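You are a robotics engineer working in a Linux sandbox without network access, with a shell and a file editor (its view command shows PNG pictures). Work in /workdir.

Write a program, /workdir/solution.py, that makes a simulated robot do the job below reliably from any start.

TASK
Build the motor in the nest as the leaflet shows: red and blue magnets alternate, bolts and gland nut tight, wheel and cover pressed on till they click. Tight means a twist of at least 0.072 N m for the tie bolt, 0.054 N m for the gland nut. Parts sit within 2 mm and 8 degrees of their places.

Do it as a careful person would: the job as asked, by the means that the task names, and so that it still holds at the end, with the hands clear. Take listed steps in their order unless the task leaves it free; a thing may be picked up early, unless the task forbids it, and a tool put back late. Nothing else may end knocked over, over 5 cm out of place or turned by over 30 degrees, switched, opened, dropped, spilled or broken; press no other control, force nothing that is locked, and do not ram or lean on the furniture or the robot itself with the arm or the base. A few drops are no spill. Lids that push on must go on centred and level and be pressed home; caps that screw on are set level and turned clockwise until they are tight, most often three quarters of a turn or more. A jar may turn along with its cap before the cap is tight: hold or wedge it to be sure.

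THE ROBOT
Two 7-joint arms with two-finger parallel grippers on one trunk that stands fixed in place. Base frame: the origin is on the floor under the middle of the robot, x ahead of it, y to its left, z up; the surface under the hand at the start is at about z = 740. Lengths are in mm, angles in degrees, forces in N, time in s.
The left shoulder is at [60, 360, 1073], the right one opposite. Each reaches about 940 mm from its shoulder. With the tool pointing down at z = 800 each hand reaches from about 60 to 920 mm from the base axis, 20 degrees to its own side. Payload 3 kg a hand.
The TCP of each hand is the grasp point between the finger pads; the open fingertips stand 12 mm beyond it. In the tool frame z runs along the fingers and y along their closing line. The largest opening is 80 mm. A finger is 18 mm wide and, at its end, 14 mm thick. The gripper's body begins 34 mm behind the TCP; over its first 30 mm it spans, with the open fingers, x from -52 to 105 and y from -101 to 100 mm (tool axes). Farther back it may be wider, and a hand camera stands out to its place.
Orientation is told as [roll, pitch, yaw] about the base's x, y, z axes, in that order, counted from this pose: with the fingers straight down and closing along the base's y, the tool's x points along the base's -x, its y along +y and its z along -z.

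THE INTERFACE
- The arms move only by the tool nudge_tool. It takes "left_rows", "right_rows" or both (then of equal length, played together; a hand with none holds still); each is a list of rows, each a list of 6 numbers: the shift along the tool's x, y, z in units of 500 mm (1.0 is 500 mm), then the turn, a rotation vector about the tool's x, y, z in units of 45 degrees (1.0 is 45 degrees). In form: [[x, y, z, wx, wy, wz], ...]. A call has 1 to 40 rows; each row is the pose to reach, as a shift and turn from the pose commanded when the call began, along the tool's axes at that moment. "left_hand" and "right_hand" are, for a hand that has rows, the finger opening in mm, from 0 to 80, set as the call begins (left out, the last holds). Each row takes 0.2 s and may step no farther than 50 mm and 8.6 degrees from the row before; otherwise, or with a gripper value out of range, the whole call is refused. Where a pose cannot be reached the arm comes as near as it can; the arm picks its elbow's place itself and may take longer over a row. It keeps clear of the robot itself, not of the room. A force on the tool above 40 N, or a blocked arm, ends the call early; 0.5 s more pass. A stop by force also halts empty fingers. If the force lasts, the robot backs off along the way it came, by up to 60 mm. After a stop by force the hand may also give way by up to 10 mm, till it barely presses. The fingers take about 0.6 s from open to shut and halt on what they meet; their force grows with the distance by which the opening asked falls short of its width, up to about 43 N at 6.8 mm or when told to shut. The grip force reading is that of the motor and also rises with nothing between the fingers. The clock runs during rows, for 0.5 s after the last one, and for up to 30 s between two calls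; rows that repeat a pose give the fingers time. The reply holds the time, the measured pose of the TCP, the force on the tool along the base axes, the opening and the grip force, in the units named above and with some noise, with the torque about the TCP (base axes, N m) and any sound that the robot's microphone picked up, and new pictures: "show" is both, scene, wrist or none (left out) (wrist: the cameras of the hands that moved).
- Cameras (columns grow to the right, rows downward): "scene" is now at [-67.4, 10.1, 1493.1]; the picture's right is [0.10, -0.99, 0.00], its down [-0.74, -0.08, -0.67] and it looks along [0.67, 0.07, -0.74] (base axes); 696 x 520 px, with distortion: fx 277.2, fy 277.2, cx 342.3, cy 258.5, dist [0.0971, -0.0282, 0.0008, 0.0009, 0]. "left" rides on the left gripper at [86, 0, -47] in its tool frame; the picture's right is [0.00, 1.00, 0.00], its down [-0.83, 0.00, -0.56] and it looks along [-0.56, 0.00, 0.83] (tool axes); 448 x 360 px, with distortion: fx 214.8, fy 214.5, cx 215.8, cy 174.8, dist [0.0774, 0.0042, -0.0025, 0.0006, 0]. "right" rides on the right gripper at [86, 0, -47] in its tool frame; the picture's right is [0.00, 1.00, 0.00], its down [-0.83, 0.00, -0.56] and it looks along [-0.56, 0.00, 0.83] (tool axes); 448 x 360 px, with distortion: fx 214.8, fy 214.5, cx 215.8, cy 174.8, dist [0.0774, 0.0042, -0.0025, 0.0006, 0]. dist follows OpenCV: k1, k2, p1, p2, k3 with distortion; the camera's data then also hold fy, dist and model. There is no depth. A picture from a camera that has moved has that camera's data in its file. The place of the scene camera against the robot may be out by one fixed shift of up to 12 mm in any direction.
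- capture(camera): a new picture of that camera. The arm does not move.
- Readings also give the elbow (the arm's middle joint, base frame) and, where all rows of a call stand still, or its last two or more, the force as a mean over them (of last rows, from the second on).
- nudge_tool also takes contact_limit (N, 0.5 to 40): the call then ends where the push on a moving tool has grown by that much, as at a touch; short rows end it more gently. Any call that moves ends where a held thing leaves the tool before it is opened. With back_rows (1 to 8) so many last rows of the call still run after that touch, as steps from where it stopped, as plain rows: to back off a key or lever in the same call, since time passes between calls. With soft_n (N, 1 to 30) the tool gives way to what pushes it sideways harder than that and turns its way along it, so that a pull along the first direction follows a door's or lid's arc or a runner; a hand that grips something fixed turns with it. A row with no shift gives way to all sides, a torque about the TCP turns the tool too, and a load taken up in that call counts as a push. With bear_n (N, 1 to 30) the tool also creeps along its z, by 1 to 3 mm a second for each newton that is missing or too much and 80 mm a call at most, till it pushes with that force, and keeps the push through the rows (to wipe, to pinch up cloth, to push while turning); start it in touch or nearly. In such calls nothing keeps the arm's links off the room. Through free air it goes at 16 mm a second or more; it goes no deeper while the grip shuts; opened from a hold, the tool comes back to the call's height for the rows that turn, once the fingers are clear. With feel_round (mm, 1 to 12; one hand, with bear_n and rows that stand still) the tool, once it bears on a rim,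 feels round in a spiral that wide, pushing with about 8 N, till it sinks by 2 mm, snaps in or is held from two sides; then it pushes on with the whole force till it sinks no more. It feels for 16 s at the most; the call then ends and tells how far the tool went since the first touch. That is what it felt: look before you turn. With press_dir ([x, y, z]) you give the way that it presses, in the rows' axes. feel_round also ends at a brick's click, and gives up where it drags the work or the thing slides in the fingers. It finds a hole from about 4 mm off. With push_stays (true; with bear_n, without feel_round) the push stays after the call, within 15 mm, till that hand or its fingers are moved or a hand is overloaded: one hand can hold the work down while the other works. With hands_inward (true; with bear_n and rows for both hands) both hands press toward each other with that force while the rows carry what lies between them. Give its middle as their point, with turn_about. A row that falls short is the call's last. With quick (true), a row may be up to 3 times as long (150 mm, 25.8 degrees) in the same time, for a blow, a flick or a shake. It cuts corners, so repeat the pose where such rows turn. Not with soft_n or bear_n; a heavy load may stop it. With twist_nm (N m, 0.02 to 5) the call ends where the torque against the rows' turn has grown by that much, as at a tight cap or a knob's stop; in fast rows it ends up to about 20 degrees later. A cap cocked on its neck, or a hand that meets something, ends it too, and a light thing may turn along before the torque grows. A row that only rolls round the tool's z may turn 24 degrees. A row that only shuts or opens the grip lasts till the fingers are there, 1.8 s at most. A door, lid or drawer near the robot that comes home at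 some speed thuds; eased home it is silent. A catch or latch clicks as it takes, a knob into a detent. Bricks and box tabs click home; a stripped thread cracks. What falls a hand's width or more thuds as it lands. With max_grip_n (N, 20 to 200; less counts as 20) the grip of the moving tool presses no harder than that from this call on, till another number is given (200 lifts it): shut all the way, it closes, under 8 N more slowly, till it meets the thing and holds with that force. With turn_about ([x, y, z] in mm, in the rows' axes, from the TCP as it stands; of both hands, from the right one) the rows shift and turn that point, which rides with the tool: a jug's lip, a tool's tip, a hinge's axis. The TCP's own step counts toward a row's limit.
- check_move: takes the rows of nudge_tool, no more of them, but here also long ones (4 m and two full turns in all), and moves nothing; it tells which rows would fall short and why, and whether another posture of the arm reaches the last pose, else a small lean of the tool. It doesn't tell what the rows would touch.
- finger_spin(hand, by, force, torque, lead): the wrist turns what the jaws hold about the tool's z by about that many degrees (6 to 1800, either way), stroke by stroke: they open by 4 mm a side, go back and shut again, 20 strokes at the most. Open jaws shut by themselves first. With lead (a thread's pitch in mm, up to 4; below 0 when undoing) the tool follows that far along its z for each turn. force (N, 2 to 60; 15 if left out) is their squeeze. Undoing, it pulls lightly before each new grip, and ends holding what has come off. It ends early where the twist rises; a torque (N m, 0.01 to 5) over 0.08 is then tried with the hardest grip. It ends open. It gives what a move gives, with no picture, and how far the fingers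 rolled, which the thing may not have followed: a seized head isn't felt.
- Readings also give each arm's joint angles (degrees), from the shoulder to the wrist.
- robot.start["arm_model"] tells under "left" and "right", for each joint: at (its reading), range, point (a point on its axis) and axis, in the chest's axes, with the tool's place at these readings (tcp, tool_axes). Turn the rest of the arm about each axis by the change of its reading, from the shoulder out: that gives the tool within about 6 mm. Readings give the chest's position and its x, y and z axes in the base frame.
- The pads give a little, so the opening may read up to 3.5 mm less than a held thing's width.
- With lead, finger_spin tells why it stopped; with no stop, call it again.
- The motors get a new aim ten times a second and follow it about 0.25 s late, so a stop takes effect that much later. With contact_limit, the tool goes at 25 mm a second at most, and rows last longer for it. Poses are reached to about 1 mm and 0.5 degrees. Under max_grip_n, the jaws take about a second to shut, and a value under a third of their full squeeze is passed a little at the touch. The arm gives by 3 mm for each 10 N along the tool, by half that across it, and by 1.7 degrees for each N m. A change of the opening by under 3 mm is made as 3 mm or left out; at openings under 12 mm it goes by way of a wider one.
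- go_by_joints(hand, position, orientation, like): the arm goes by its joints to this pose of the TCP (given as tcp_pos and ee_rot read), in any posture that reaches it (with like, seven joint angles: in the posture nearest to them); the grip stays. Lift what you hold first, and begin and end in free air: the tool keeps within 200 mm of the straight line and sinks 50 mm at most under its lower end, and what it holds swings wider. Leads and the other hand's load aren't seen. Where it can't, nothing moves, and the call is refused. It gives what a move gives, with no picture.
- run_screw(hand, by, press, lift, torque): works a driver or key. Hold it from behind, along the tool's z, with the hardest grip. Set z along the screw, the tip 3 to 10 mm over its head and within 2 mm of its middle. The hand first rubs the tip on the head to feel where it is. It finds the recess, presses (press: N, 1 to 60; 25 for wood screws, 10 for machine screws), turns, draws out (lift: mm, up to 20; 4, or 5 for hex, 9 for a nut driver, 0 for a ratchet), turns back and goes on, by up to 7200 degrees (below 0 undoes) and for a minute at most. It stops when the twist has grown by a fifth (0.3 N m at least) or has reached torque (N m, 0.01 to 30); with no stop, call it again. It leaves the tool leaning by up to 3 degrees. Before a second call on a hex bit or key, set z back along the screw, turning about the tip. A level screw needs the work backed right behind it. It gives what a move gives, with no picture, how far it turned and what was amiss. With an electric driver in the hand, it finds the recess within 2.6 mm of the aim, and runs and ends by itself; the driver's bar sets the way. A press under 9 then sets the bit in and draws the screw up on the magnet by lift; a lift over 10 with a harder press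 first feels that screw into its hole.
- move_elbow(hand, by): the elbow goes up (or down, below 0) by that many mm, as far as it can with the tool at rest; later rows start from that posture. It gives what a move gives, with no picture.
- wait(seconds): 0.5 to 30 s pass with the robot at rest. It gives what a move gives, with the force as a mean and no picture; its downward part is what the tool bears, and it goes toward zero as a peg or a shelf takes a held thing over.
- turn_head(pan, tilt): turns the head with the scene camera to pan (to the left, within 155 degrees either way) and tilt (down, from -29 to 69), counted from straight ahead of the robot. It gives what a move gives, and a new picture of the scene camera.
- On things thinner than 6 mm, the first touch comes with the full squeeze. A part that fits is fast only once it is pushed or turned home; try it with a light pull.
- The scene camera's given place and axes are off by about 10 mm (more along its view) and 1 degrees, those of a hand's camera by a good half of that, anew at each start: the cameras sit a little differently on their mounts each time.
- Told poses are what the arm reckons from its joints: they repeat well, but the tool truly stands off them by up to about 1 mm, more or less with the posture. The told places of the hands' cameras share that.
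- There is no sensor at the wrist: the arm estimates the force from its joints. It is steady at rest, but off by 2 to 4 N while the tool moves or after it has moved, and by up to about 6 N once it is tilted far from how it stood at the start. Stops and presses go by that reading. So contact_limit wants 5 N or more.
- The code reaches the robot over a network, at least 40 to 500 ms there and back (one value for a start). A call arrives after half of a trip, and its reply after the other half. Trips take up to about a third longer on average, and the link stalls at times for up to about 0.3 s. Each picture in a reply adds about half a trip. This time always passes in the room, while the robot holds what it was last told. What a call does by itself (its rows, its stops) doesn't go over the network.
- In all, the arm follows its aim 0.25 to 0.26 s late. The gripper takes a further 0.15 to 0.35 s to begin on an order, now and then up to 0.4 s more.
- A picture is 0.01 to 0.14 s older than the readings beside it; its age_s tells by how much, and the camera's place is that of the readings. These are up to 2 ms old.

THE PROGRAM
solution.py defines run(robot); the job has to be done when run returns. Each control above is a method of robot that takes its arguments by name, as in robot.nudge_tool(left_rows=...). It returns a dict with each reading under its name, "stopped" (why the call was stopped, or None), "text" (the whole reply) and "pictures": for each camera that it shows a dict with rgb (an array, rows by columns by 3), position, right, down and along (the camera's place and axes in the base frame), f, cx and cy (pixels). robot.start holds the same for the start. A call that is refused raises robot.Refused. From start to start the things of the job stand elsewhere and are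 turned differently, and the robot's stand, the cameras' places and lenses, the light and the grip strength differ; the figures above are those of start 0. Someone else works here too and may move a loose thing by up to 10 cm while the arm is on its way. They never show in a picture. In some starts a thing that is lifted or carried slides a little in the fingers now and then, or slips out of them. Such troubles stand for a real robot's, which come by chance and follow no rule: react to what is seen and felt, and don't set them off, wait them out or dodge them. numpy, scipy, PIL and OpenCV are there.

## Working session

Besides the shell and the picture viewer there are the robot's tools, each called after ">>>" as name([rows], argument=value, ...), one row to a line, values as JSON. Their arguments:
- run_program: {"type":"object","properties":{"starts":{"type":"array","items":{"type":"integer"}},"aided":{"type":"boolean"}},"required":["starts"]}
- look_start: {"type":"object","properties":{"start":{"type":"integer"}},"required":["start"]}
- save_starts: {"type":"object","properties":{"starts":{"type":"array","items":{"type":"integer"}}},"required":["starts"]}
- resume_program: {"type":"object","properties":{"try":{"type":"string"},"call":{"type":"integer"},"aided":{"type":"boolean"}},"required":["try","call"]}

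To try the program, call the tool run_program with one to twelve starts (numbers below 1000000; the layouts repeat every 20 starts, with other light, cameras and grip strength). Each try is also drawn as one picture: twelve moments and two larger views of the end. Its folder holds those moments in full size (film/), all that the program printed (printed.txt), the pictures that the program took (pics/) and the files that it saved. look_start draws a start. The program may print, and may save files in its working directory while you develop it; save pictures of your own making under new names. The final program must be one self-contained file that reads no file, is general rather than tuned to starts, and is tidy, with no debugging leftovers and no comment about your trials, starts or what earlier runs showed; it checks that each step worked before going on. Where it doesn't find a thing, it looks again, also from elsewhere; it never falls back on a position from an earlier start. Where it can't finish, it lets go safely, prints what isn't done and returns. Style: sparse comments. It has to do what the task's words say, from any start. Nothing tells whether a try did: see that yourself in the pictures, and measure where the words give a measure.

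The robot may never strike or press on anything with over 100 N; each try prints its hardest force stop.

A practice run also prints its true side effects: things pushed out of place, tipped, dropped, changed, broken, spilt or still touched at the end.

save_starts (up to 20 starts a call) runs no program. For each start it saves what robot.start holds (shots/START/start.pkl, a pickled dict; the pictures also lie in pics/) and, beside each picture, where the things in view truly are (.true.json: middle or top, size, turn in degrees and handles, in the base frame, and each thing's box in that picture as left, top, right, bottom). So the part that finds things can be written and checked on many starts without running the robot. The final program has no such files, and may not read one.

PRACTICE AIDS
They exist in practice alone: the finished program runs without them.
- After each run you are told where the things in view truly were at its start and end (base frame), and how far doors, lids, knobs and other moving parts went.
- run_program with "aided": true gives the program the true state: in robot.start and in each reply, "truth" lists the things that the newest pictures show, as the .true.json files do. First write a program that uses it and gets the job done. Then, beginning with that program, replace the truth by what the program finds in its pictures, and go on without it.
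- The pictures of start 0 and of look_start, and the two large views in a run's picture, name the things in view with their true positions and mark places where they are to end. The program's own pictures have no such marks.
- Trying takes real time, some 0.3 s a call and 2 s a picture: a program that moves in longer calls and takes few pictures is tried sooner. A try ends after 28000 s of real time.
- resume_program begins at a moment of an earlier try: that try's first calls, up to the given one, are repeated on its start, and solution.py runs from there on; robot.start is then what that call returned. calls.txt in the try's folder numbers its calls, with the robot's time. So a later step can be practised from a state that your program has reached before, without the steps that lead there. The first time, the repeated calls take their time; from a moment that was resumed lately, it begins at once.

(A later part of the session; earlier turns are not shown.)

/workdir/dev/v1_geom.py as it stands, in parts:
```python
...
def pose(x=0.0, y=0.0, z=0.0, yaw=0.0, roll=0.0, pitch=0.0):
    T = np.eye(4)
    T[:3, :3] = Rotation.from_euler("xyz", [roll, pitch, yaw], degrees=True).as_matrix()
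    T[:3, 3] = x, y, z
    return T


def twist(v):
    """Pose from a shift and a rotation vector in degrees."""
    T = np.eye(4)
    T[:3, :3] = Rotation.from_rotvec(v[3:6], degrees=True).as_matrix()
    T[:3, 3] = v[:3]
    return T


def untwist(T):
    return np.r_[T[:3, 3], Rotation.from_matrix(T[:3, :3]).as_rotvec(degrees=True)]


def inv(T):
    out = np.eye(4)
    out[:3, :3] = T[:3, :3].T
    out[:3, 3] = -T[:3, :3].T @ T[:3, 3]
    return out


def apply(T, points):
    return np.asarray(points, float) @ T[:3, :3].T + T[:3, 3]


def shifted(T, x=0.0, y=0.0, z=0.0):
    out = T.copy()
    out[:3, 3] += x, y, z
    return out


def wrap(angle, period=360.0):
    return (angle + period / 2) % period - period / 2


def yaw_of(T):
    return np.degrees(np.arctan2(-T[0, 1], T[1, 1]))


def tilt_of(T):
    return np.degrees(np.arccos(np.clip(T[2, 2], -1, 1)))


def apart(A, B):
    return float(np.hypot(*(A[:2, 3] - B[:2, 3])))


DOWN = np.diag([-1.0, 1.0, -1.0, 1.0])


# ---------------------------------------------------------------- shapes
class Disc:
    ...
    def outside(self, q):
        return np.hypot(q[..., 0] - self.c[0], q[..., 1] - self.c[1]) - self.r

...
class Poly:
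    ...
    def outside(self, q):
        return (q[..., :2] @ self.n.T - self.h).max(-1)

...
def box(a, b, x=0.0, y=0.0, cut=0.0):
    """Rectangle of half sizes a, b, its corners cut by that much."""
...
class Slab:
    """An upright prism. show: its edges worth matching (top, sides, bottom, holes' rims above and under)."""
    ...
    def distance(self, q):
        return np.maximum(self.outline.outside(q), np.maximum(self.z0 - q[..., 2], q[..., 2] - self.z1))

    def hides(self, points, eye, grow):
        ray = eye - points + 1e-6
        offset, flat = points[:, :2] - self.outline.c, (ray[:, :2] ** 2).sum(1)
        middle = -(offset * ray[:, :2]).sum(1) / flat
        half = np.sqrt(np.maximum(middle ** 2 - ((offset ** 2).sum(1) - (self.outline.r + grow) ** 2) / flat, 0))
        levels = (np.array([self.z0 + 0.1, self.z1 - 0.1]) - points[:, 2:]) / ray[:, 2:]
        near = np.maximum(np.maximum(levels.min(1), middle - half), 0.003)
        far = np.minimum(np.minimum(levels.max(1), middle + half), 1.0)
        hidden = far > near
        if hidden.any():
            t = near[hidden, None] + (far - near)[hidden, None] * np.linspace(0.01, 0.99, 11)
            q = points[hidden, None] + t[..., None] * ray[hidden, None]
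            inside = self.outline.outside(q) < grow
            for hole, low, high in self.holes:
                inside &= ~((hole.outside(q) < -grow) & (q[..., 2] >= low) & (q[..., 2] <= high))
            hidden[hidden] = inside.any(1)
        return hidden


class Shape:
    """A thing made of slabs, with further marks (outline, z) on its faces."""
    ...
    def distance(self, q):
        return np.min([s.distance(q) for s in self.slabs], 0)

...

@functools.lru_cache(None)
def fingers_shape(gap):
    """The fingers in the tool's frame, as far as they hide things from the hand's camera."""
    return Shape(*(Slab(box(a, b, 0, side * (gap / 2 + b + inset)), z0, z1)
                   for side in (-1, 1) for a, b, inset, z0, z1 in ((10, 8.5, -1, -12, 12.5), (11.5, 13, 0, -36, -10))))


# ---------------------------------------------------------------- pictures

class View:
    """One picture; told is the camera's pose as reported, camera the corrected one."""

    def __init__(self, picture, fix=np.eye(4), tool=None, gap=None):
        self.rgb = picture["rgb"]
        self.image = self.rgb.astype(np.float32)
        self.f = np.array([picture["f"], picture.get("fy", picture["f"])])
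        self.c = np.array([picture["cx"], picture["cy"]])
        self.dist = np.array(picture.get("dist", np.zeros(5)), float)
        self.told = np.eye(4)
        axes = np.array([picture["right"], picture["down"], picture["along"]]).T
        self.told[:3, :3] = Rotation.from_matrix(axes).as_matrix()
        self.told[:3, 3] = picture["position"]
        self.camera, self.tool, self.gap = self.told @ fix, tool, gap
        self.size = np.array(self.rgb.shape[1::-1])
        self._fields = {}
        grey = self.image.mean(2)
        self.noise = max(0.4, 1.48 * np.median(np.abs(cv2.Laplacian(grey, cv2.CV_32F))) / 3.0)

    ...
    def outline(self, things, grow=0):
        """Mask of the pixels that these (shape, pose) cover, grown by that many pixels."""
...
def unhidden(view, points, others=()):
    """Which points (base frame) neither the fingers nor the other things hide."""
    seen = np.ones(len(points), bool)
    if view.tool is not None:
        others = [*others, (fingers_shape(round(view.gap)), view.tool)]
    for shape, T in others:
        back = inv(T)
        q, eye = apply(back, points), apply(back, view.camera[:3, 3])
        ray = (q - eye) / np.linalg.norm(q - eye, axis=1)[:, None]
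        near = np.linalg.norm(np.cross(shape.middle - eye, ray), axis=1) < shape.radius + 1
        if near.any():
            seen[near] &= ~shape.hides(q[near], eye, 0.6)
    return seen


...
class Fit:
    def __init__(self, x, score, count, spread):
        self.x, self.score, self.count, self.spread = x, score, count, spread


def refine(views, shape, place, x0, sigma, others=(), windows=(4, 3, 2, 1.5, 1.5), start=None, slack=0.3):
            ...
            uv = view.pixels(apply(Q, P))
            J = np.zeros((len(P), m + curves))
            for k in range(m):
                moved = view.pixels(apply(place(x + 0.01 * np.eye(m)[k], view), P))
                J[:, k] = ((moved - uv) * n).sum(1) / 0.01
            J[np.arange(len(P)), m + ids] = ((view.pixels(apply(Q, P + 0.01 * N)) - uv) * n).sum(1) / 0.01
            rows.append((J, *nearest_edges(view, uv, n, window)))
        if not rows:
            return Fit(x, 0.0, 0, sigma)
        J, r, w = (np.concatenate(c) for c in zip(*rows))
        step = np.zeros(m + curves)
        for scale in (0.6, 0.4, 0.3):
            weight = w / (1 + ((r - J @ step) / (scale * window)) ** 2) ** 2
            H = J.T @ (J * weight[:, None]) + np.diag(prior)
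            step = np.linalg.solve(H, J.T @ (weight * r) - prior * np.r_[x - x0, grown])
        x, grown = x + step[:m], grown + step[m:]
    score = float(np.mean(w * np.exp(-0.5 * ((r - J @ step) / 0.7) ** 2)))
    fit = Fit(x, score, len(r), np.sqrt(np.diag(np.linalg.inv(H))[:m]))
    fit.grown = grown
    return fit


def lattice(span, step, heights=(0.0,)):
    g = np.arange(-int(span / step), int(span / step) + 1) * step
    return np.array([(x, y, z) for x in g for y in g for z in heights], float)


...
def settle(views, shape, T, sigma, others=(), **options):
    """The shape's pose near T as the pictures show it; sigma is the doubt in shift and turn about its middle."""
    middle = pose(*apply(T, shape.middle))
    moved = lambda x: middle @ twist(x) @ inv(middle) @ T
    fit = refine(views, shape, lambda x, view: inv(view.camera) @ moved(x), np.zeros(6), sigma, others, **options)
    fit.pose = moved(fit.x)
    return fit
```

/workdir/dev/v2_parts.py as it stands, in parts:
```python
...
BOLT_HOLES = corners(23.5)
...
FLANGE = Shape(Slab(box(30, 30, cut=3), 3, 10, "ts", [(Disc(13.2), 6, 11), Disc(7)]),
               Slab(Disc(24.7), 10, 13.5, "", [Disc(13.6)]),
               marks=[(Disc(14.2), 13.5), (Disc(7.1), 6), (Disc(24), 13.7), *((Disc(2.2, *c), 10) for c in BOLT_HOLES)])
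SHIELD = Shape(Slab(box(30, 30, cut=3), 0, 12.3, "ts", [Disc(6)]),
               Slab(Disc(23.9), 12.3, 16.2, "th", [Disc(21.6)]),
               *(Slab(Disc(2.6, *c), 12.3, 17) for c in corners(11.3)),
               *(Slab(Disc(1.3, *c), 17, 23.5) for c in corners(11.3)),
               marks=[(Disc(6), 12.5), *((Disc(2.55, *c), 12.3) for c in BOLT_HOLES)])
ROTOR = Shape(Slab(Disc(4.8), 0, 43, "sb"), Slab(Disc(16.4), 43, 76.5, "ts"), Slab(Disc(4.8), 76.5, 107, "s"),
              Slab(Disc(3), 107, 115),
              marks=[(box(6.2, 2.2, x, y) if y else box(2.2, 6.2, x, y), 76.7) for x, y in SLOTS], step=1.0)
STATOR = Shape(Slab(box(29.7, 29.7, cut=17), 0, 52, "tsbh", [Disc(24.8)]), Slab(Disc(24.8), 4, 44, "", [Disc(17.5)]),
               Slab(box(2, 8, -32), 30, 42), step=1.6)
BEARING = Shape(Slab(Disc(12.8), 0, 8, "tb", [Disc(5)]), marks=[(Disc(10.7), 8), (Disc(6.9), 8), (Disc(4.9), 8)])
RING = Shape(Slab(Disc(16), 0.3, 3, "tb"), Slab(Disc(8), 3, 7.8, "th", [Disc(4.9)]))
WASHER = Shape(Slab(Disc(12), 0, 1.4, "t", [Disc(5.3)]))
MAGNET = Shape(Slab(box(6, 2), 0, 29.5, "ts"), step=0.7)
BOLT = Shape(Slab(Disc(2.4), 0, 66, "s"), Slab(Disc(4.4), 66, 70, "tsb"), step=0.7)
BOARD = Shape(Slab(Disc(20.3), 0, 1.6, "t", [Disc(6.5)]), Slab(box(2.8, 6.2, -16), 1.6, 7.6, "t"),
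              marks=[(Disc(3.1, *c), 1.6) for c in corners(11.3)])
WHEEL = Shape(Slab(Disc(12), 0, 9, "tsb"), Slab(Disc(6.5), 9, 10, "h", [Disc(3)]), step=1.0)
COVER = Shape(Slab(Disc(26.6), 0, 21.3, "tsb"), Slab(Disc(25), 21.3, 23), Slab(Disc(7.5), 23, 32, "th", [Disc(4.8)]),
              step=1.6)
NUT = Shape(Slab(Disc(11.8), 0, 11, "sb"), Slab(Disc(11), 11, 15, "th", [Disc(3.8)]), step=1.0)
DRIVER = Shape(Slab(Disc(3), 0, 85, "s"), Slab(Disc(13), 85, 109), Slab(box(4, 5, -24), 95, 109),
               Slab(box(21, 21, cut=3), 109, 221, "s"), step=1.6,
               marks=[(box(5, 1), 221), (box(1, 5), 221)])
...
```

```bash
cd /workdir/dev; cp v*.py old/ 2>/dev/null; mv v4_job.py v5_skills.py x1.py x2.py x.py old/; python3 - <<'E'
s=open('v1_geom.py').read()
s=s.replace('''def yaw_of(T):
    return np.degrees(np.arctan2(-T[0, 1], T[1, 1]))


def tilt_of(T):
    return np.degrees(np.arccos(np.clip(T[2, 2], -1, 1)))
''','''def unit(v):
    return v / (np.linalg.norm(v, axis=-1, keepdims=True) + 1e-9)


def spread(poses, points):
    """The points as each of the poses carries them."""
    poses = np.asarray(poses)
    return points @ poses[:, :3, :3].transpose(0, 2, 1) + poses[:, None, :3, 3]


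def about(point, turn):
    """A turn (rotation vector, degrees) about a point."""
    return twist(np.r_[point, turn]) @ pose(*-np.asarray(point))


def yaw_of(T):
    return np.degrees(np.arctan2(T[..., 1, 0] - T[..., 0, 1], T[..., 0, 0] + T[..., 1, 1]))


def tilt_of(T):
    return np.degrees(np.arccos(np.clip(T[..., 2, 2], -1, 1)))
''')
s=s.replace('''DOWN = np.diag([-1.0, 1.0, -1.0, 1.0])
''','''DOWN = np.diag([-1.0, 1.0, -1.0, 1.0])
UP = np.array([0.0, 0.0, 1.0])
''')
s=s.replace('''    def hides(self, points, eye, grow):
        return np.any(''','''    @functools.lru_cache(None)
    def skin(self, step):
        """Points on the surface, about that far apart."""
        points = []
        for s in self.slabs:
            rim = s.outline.rim(step)[0]
            rim = np.vstack([rim, s.outline.p]) if isinstance(s.outline, Poly) else rim
            face = lattice(s.outline.r, step)[:, :2] + s.outline.c
            face = face[s.outline.outside(face) < -1]
            points += [(*p, z) for z in np.linspace(s.z0, s.z1, int((s.z1 - s.z0) / step) + 2) for p in rim]
            points += [(*p, z) for z in (s.z0, s.z1) for p in face]
        points = np.array(points)
        return points[self.distance(points) > -0.5]

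    def hides(self, points, eye, grow):
        return np.any(''')
s=s.replace('''    def __init__(self, picture, fix=np.eye(4), tool=None, gap=None):''','''    def __init__(self, picture, fix=np.eye(4), shift=0.0):''')
s=s.replace('''        self.told[:3, 3] = picture["position"]
        self.camera, self.tool, self.gap = self.told @ fix, tool, gap
''','''        self.told[:3, 3] = np.add(picture["position"], shift)
        self.camera, self.blockers = self.told @ fix, []
''')
s=s.replace('''    if view.tool is not None:
        others = [*others, (fingers_shape(round(view.gap)), view.tool)]
    for shape, T in others:
''','''    for shape, T in (*others, *view.blockers):
''')
i=s.index('@functools.lru_cache(None)\ndef fingers_shape'); j=s.index('# ---------------------------------------------------------------- pictures')
s=s[:i]+s[j:]
s=s.replace('''    fit = Fit(x, score, len(r), np.sqrt(np.diag(np.linalg.inv(H))[:m]))
    fit.grown = grown
    return fit
''','''    return Fit(x, score, len(r))
''').replace('return Fit(x, 0.0, 0, sigma)','return Fit(x, 0.0, 0)').replace('''    def __init__(self, x, score, count, spread):
        self.x, self.score, self.count, self.spread = x, score, count, spread
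''','''    def __init__(self, x, score, count):
        self.x, self.score, self.count, self.pose = x, score, count, None
''')
s=s.replace('''    middle = pose(*apply(T, shape.middle))
    moved = lambda x: middle @ twist(x) @ inv(middle) @ T
    fit =''','''    middle = apply(T, shape.middle)

    def moved(x):
        return shifted(about(middle, x[3:]) @ T, *x[:3])

    fit =''')
open('v1_geom.py','w').write(s)

s=open('v2_parts.py').read()
s+='''

class Hold:
    """Where the jaws can pinch a part: the width there, a point on its axis, how far the TCP stays short of that point,
    and the turns of the jaws that suit (None: any). With placing, the part can go into the motor from this hold."""

    def __init__(self, width, z, short=0.0, jaws=None, placing=False):
        self.width, self.z, self.short, self.jaws, self.placing = width, z, short, jaws, placing


class Part:
    """seat and home are poses in the nest's frame; the part looks the same after each period of turn (0: round) and,
    with flips, upside down. Over its seat it meets the motor at the height entry and may be let go below the height
    loose. It is aimed at the part named onto."""

    def __init__(self, name, shape, seat, entry, loose, holds, period=0, flips=False, home=None, onto=None):
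        self.name, self.shape, self.seat, self.entry, self.loose, self.holds = name, shape, seat, entry, loose, holds
        self.period, self.flips, self.home, self.onto = period, flips, home, onto
        self.pose, self.last_seen, self.fitted = None, None, False

    @property
    def middle(self):
        return apply(self.pose, self.shape.middle)


def kit():
    square, eight, wide, flat = (0, 90, 180, 270), range(0, 360, 45), (90, 270), (0, 180)

    def top(width, z, short=0.0, jaws=None):
        return Hold(width, z, short, jaws, True)

    def bearing(name, z, entry, loose, short, y, onto):
        return Part(name, BEARING, pose(z=z), entry, loose, [top(25.6, 5.5, short)], 0, True, pose(80, y, 17), onto)

    parts = [
        Part("flange", FLANGE, pose(z=37), 6, 4.5, [top(60, 7, 7, square)], 90),
        bearing("front bearing", 44, 7, 5.5, 9, 211, None),
        Part("rotor", ROTOR, pose(z=12), 40, 5, [top(9.6, 94), Hold(32.8, 56), Hold(9.6, 28)], 90),
        *(Part(f"magnet {i + 1}", MAGNET, None, 30, 18, [top(12, 27, 0, wide), Hold(12, 1, 0, wide), Hold(4, 1, 0, flat)],
               180, True, pose(-50, -116 - 36 * i, 4), "rotor") for i in range(4)),
        Part("balance ring", RING, pose(z=88.5), 38.5, 15, [top(32, 2, 5.5), top(16, 6, 9.8)], home=pose(80, 327, 17),
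             onto="rotor"),
        Part("stator", STATOR, pose(z=47.5), 80, 3, [top(59.4, 49, 2, eight), Hold(59.4, 8, 6, eight)], 360),
        bearing("rear bearing", 97, 30, 12, 6, 269, "rotor"),
        Part("washer", WASHER, pose(z=105), 22, 10, [top(24, 1.2, 6)], 0, True, pose(80, 385, 17), "rotor"),
        Part("shield", SHIELD, pose(z=97.5), 30, 3, [top(60, 9, 6, square)], 90),
        *(Part(f"bolt {i + 1}", BOLT, pose(*c, 47), 63, 20, [top(8.8, 68, 2), Hold(4.8, 34), Hold(4.8, 12)],
               home=pose(105, -91 - 36 * i, 4), onto="shield") for i, c in enumerate(BOLT_HOLES)),
        Part("driver", DRIVER, pose(100, -305, 5), 65, 2, [top(42, 199, 0, square), Hold(42, 135, 0, square)], 360,
             home=pose(100, -305, 5)),
        Part("hall board", BOARD, pose(z=114.5), 12.5, 5, [top(40.6, 1.2, 7.5)], 360, home=pose(-35, -310, 17), onto="shield"),
        Part("wheel", WHEEL, pose(z=119), 8, 0.5, [top(24, 7, 7)], onto="rotor"),
        Part("cover", COVER, pose(z=109.8), 20, 0.5, [top(53.2, 17, 2)], onto="shield"),
        Part("gland nut", NUT, pose(z=133), 9, 4, [top(23.6, 8, 6)], onto="cover"),
    ]
    return {p.name: p for p in parts}
'''
open('v2_parts.py','w').write(s)
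E
cat > v3_arm.py <<'E'


# ---------------------------------------------------------------- arms

TABLE = 740.0
MOUNT = pose(85.8, 0, -47.3) @ pose(yaw=90, roll=-34.27)
WRIST_BACK, WRIST_OUT, STRETCH = 207.0, 88.0, 712.0

# The hand in the tool's frame.
PALM = Shape(Slab(box(22, 101), -64, -34), Slab(box(11, 20, -41), -64, -34), Slab(box(18, 16, 88), -75, -33),
             Slab(box(25, 8, 47), -80, -58))
CUFF = Shape(Slab(box(32, 103), -105, -64), Slab(box(11, 20, -41), -105, -64), Slab(Disc(50), -265, -105))
HAND_SKIN = np.vstack([PALM.skin(11), CUFF.skin(30)])


@functools.lru_cache(None)
def fingers(gap, grown=0.0):
    return Shape(*(Slab(box(a + grown, b + grown, 0, side * (gap / 2 + b)), z0, z1 + grown / 2) for side in (-1, 1)
                   for a, b, z0, z1 in ((9, 7.3, 6, 12), (9, 8.6, -2, 6), (9.5, 10.5, -12, -2), (10.5, 13, -34, -12))))


def hand_at(T, gap):
    return [(shape, T) for shape in (fingers(round(gap), 1.0), PALM, CUFF)]


def heading(T):
    return yaw_of(T @ DOWN)


def lean(T):
    return tilt_of(T @ DOWN)


class Trouble(Exception):
    """A step did not go as it should; it may be tried again."""


class Arm:
    """One arm. Its poses are in the frame that its camera's reported place defines."""

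    def __init__(self, robot, side):
        self.robot, self.side = robot, side
        self.sign = 1 if side == "left" else -1
        start = robot.start
        model = start["arm_model"][side]
        chest, axes = np.array(start["chest position"]), np.array(start["chest axes"])
        self.pivots, self.axes = chest + model["point"] @ axes, model["axis"] @ axes
        self.zero, self.limits, self.shoulder = np.array(model["at"]), np.array(model["range"]).T, self.pivots[0]
        self.end = pose(*chest + model["tcp"] @ axes)
        self.end[:3, :3] = Rotation.from_matrix((model["tool_axes"] @ axes).T).as_matrix()
        self.home = pose(360, self.sign * 380, 1090) @ DOWN
        self.fix, self.shift, self.bias = np.eye(4), np.zeros(3), np.zeros(3)
        self.part = self.grasp = self.width = None
        self.read(start)
        self.aim = self.told.copy()
        self.opening = self.gap

    def read(self, reply):
        key = self.side + "_"
        roll, pitch, yaw = reply[key + "ee_rot"]
        self.told = pose(*reply[key + "tcp_pos"], yaw, roll, pitch) @ DOWN
        self.force = np.array(reply[key + "contact_force"], float)
        self.gap, self.joints = reply[key + "finger_gap"], np.array(reply[key + "joint angles"])
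        self.reply = reply
        self.clicked = any("heard" in line and "click" in line for line in reply["text"].splitlines())
        return reply

    @property
    def tool(self):
        return shifted(self.told, *-self.bias)

    @property
    def target(self):
        return shifted(self.aim, *-self.bias)

    @property
    def load(self):
        """The pose of the part in the hand."""
        return self.tool @ inv(self.grasp)

    def chain(self, joints):
        """The tool's pose and the joints' pivots and axes at these angles."""
        turns = Rotation.from_rotvec(self.axes * (joints - self.zero)[:, None], degrees=True).as_matrix()
        T, pivots, axes = np.eye(4), [], []
        for turn, pivot, axis in zip(turns, self.pivots, self.axes):
            pivots.append(apply(T, pivot))
            axes.append(T[:3, :3] @ axis)
            T = T @ np.block([[turn, (pivot - turn @ pivot)[:, None]], [0, 0, 0, 1]])
        return T @ self.end, np.array(pivots), np.array(axes)

    def posture(self, T):
        """Joint angles for this pose with the elbow well up, or None."""
        joints = easy = np.array([-self.sign * self.bearing(T), 10, 0, 115, 0, 60, np.clip(self.swing(T), -190, 100)])
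        stiff = 0.002 * np.array([0.3, 0.1, 2.0, 0.1, 0.5, 0.1, 0.02])
        for _ in range(40):
            now, pivots, axes = self.chain(joints)
            J = np.vstack([np.radians(np.cross(axes, now[:3, 3] - pivots)).T, 4 * axes.T])
            error = np.r_[T[:3, 3] - now[:3, 3], 4 * untwist(T @ inv(now))[3:]]
            step = np.linalg.solve(J.T @ J + np.diag(stiff + 0.02), J.T @ error + stiff * (easy - joints))
            joints = np.clip(joints + step / max(1, np.abs(step).max() / 25), self.limits[0] + 6, self.limits[1] - 6)
            if np.abs(step).max() < 0.3:
                break
        return joints if np.linalg.norm(error) < 3 else None

    def bearing(self, T):
        return np.degrees(np.arctan2(T[..., 1, 3] - self.shoulder[1], T[..., 0, 3] - self.shoulder[0]))

    def swing(self, T):
        """The last joint's angle for this pose, about: it can go from -209 to 119."""
        return wrap(self.sign * (heading(T) - self.bearing(T)) + 45) - 45

    def wrist(self, T):
        axis = T[..., :3, 2]
        centre = T[..., :3, 3] - WRIST_BACK * axis
        back = self.shoulder - centre
        return centre + WRIST_OUT * unit(back - (back * axis).sum(-1, keepdims=True) * axis)

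    def stretch(self, T):
        return np.linalg.norm(self.wrist(T) - self.shoulder, axis=-1)

    def strain(self, T):
        """How awkward the pose is for this arm; endless where it is out of reach."""
        stretch, swing = self.stretch(T), self.swing(T)
        cost = (0.4 * np.maximum(0, stretch - 690) + 0.004 * stretch + 0.015 * np.abs(swing)
                + 0.1 * np.maximum(0, np.abs(swing + 45) - 128))
        return np.where((stretch > 290) & (stretch < STRETCH) & (np.abs(swing + 45) < 152), cost, np.inf)

    def body(self, poses):
        """Points on the hand and under the wrist and forearm."""
        poses = np.asarray(poses)
        wrist = self.wrist(poses)
        back = unit(self.shoulder - wrist)
        side = np.cross(back, UP)
        under = [wrist + back * b + side * s + UP * (z + 0.25 * b) for b in (0, 50, 100, 150)
                 for s, z in ((-85, -30), (-55, -55), (-25, -65), (0, -65), (25, -65), (55, -55), (85, -30))]
        return np.concatenate([spread(poses, HAND_SKIN), np.stack(under, 1)], 1)

    def drawn_in(self, T, spare=4.0):
        """The pose, moved level toward the shoulder as far as the reach demands."""
        back = unit(np.r_[self.shoulder[:2] - T[:2, 3], 0])
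        for _ in range(3):
            T = shifted(T, *back * max(0.0, self.stretch(T) - STRETCH + spare))
        return T

    def leaned(self, T, pivot, spare=6.0):
        """The pose, leaned about the pivot toward the shoulder as far as the reach demands."""
        axis = unit(np.cross(UP, self.shoulder - pivot))
        for angle in np.arange(0, 45, 0.5):
            P = about(pivot, axis * angle) @ T
            if self.stretch(P) < STRETCH - spare:
                break
        return P

    def between(self, A, B, step=40.0, turn=7.5):
        """Poses from A to B, turning the way that the wrist allows."""
        spin = self.sign * (self.swing(B) - self.swing(A)) + self.bearing(B) - self.bearing(A)
        lean_a, lean_b = (untwist(pose(yaw=-heading(T)) @ T @ DOWN)[3:] for T in (A, B))
        if abs(wrap(spin)) < 12:
            spin = wrap(spin)
        angle = abs(spin) * (1 + np.radians(max(lean(A), lean(B))) / 3) + np.linalg.norm(lean_b - lean_a)
        n = int(max(1, np.ceil(np.linalg.norm(B[:3, 3] - A[:3, 3]) / step), np.ceil(angle / turn)))
        return [pose(*A[:3, 3] + s * (B[:3, 3] - A[:3, 3]), heading(A) + s * spin)
                @ twist(np.r_[0, 0, 0, lean_a + s * (lean_b - lean_a)]) @ DOWN for s in np.arange(1, n + 1) / n]

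    def call(self, name, **arguments):
        """A control that leaves the arm where it has come to."""
        reply = self.read(getattr(self.robot, name)(hand=self.side, **arguments))
        self.aim = self.told.copy()
        return reply

    def play(self, poses, gap=None, rest=0, show=False, **options):
        """Runs through the poses; returns the reason if the arm was stopped on the way."""
        poses = [shifted(T, *self.bias) for T in poses]
        poses += [poses[-1]] * rest
        if gap is not None:
            self.opening = options[self.side + "_hand"] = float(np.clip(gap, 0, 80))
        stopped = None
        while poses and not stopped:
            steps = [untwist(inv(self.aim) @ T) for T in poses[:40]]
            n = next((i for i, s in enumerate(steps) if np.linalg.norm(s[3:]) > 120), len(steps))
            if show and n == len(poses):
                options["show"] = "wrist"
            options[self.side + "_rows"] = [[float(v) for v in np.r_[s[:3] / 500, s[3:] / 45]] for s in steps[:n]]
            stopped = self.read(self.robot.nudge_tool(**options))["stopped"]
            options.pop(self.side + "_hand", None)
            self.aim, poses = poses[n - 1], poses[n:]
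            miss = untwist(inv(self.aim) @ self.told)
            if not stopped and (np.linalg.norm(miss[:3]) > 16 or np.linalg.norm(miss[3:]) > 8) and "bear_n" not in options:
                stopped = "fell short"
        if stopped or "bear_n" in options:
            self.aim = self.told.copy()
        elif rest >= 2 and np.linalg.norm(self.force) < 5 and "contact_limit" not in options:
            self.aim = self.aim @ twist(miss * (0.8, 0.8, 0.8, 0.5, 0.5, 0.5))
        self.check_hold()
        return stopped

    def check_hold(self):
        if self.part and self.gap < max(1.0, 0.3 * self.width):
            part, self.part = self.part, None
            part.last_seen = apply(self.load, part.shape.middle)
            raise Trouble(f"the {part.name} slipped out of the {self.side} hand")

    def move(self, T, step=40.0, **options):
        return self.play(self.between(self.target, T, step), **options)

    def swing_to(self, T):
        """Goes to T by the joints, which also puts the elbow up again."""
        goal = shifted(T, *self.bias)
        angles = Rotation.from_matrix((goal @ DOWN)[:3, :3]).as_euler("xyz", degrees=True)
        return self.call("go_by_joints", position=goal[:3, 3].tolist(), orientation=angles.tolist(),
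                         like=self.posture(T).tolist())["stopped"]

    def grip(self, gap, rest=3, **options):
        return self.play([self.target], gap=gap, rest=rest, **options)

    def view(self):
        """The picture that came with the last reply, or a new one."""
        if self.side not in (self.reply.get("pictures") or {}):
            self.play([self.target], rest=2, show=True)
        view = View(self.reply["pictures"][self.side], self.fix, self.shift)
        view.tool = view.told @ inv(MOUNT)
        view.blockers = [(fingers(round(self.gap), 1.0), view.tool)]
        self.bias += 0.7 * (self.told[:3, 3] - view.tool[:3, 3] - self.bias)
        return view
E
grep -h "heard" ../runs/015_start36/printed.txt | head -3; grep -n "calls\|run_screw" ../runs/015_start36/calls.txt | head -5
```

```text
   [178 nudge_tool] heard: thud, thud
   [218 nudge_tool] heard: thud, thud
   [242 nudge_tool] heard: thud
227:227 766.0 s run_screw
231:231 771.2 s run_screw
235:235 775.8 s run_screw
239:239 780.3 s run_screw
```

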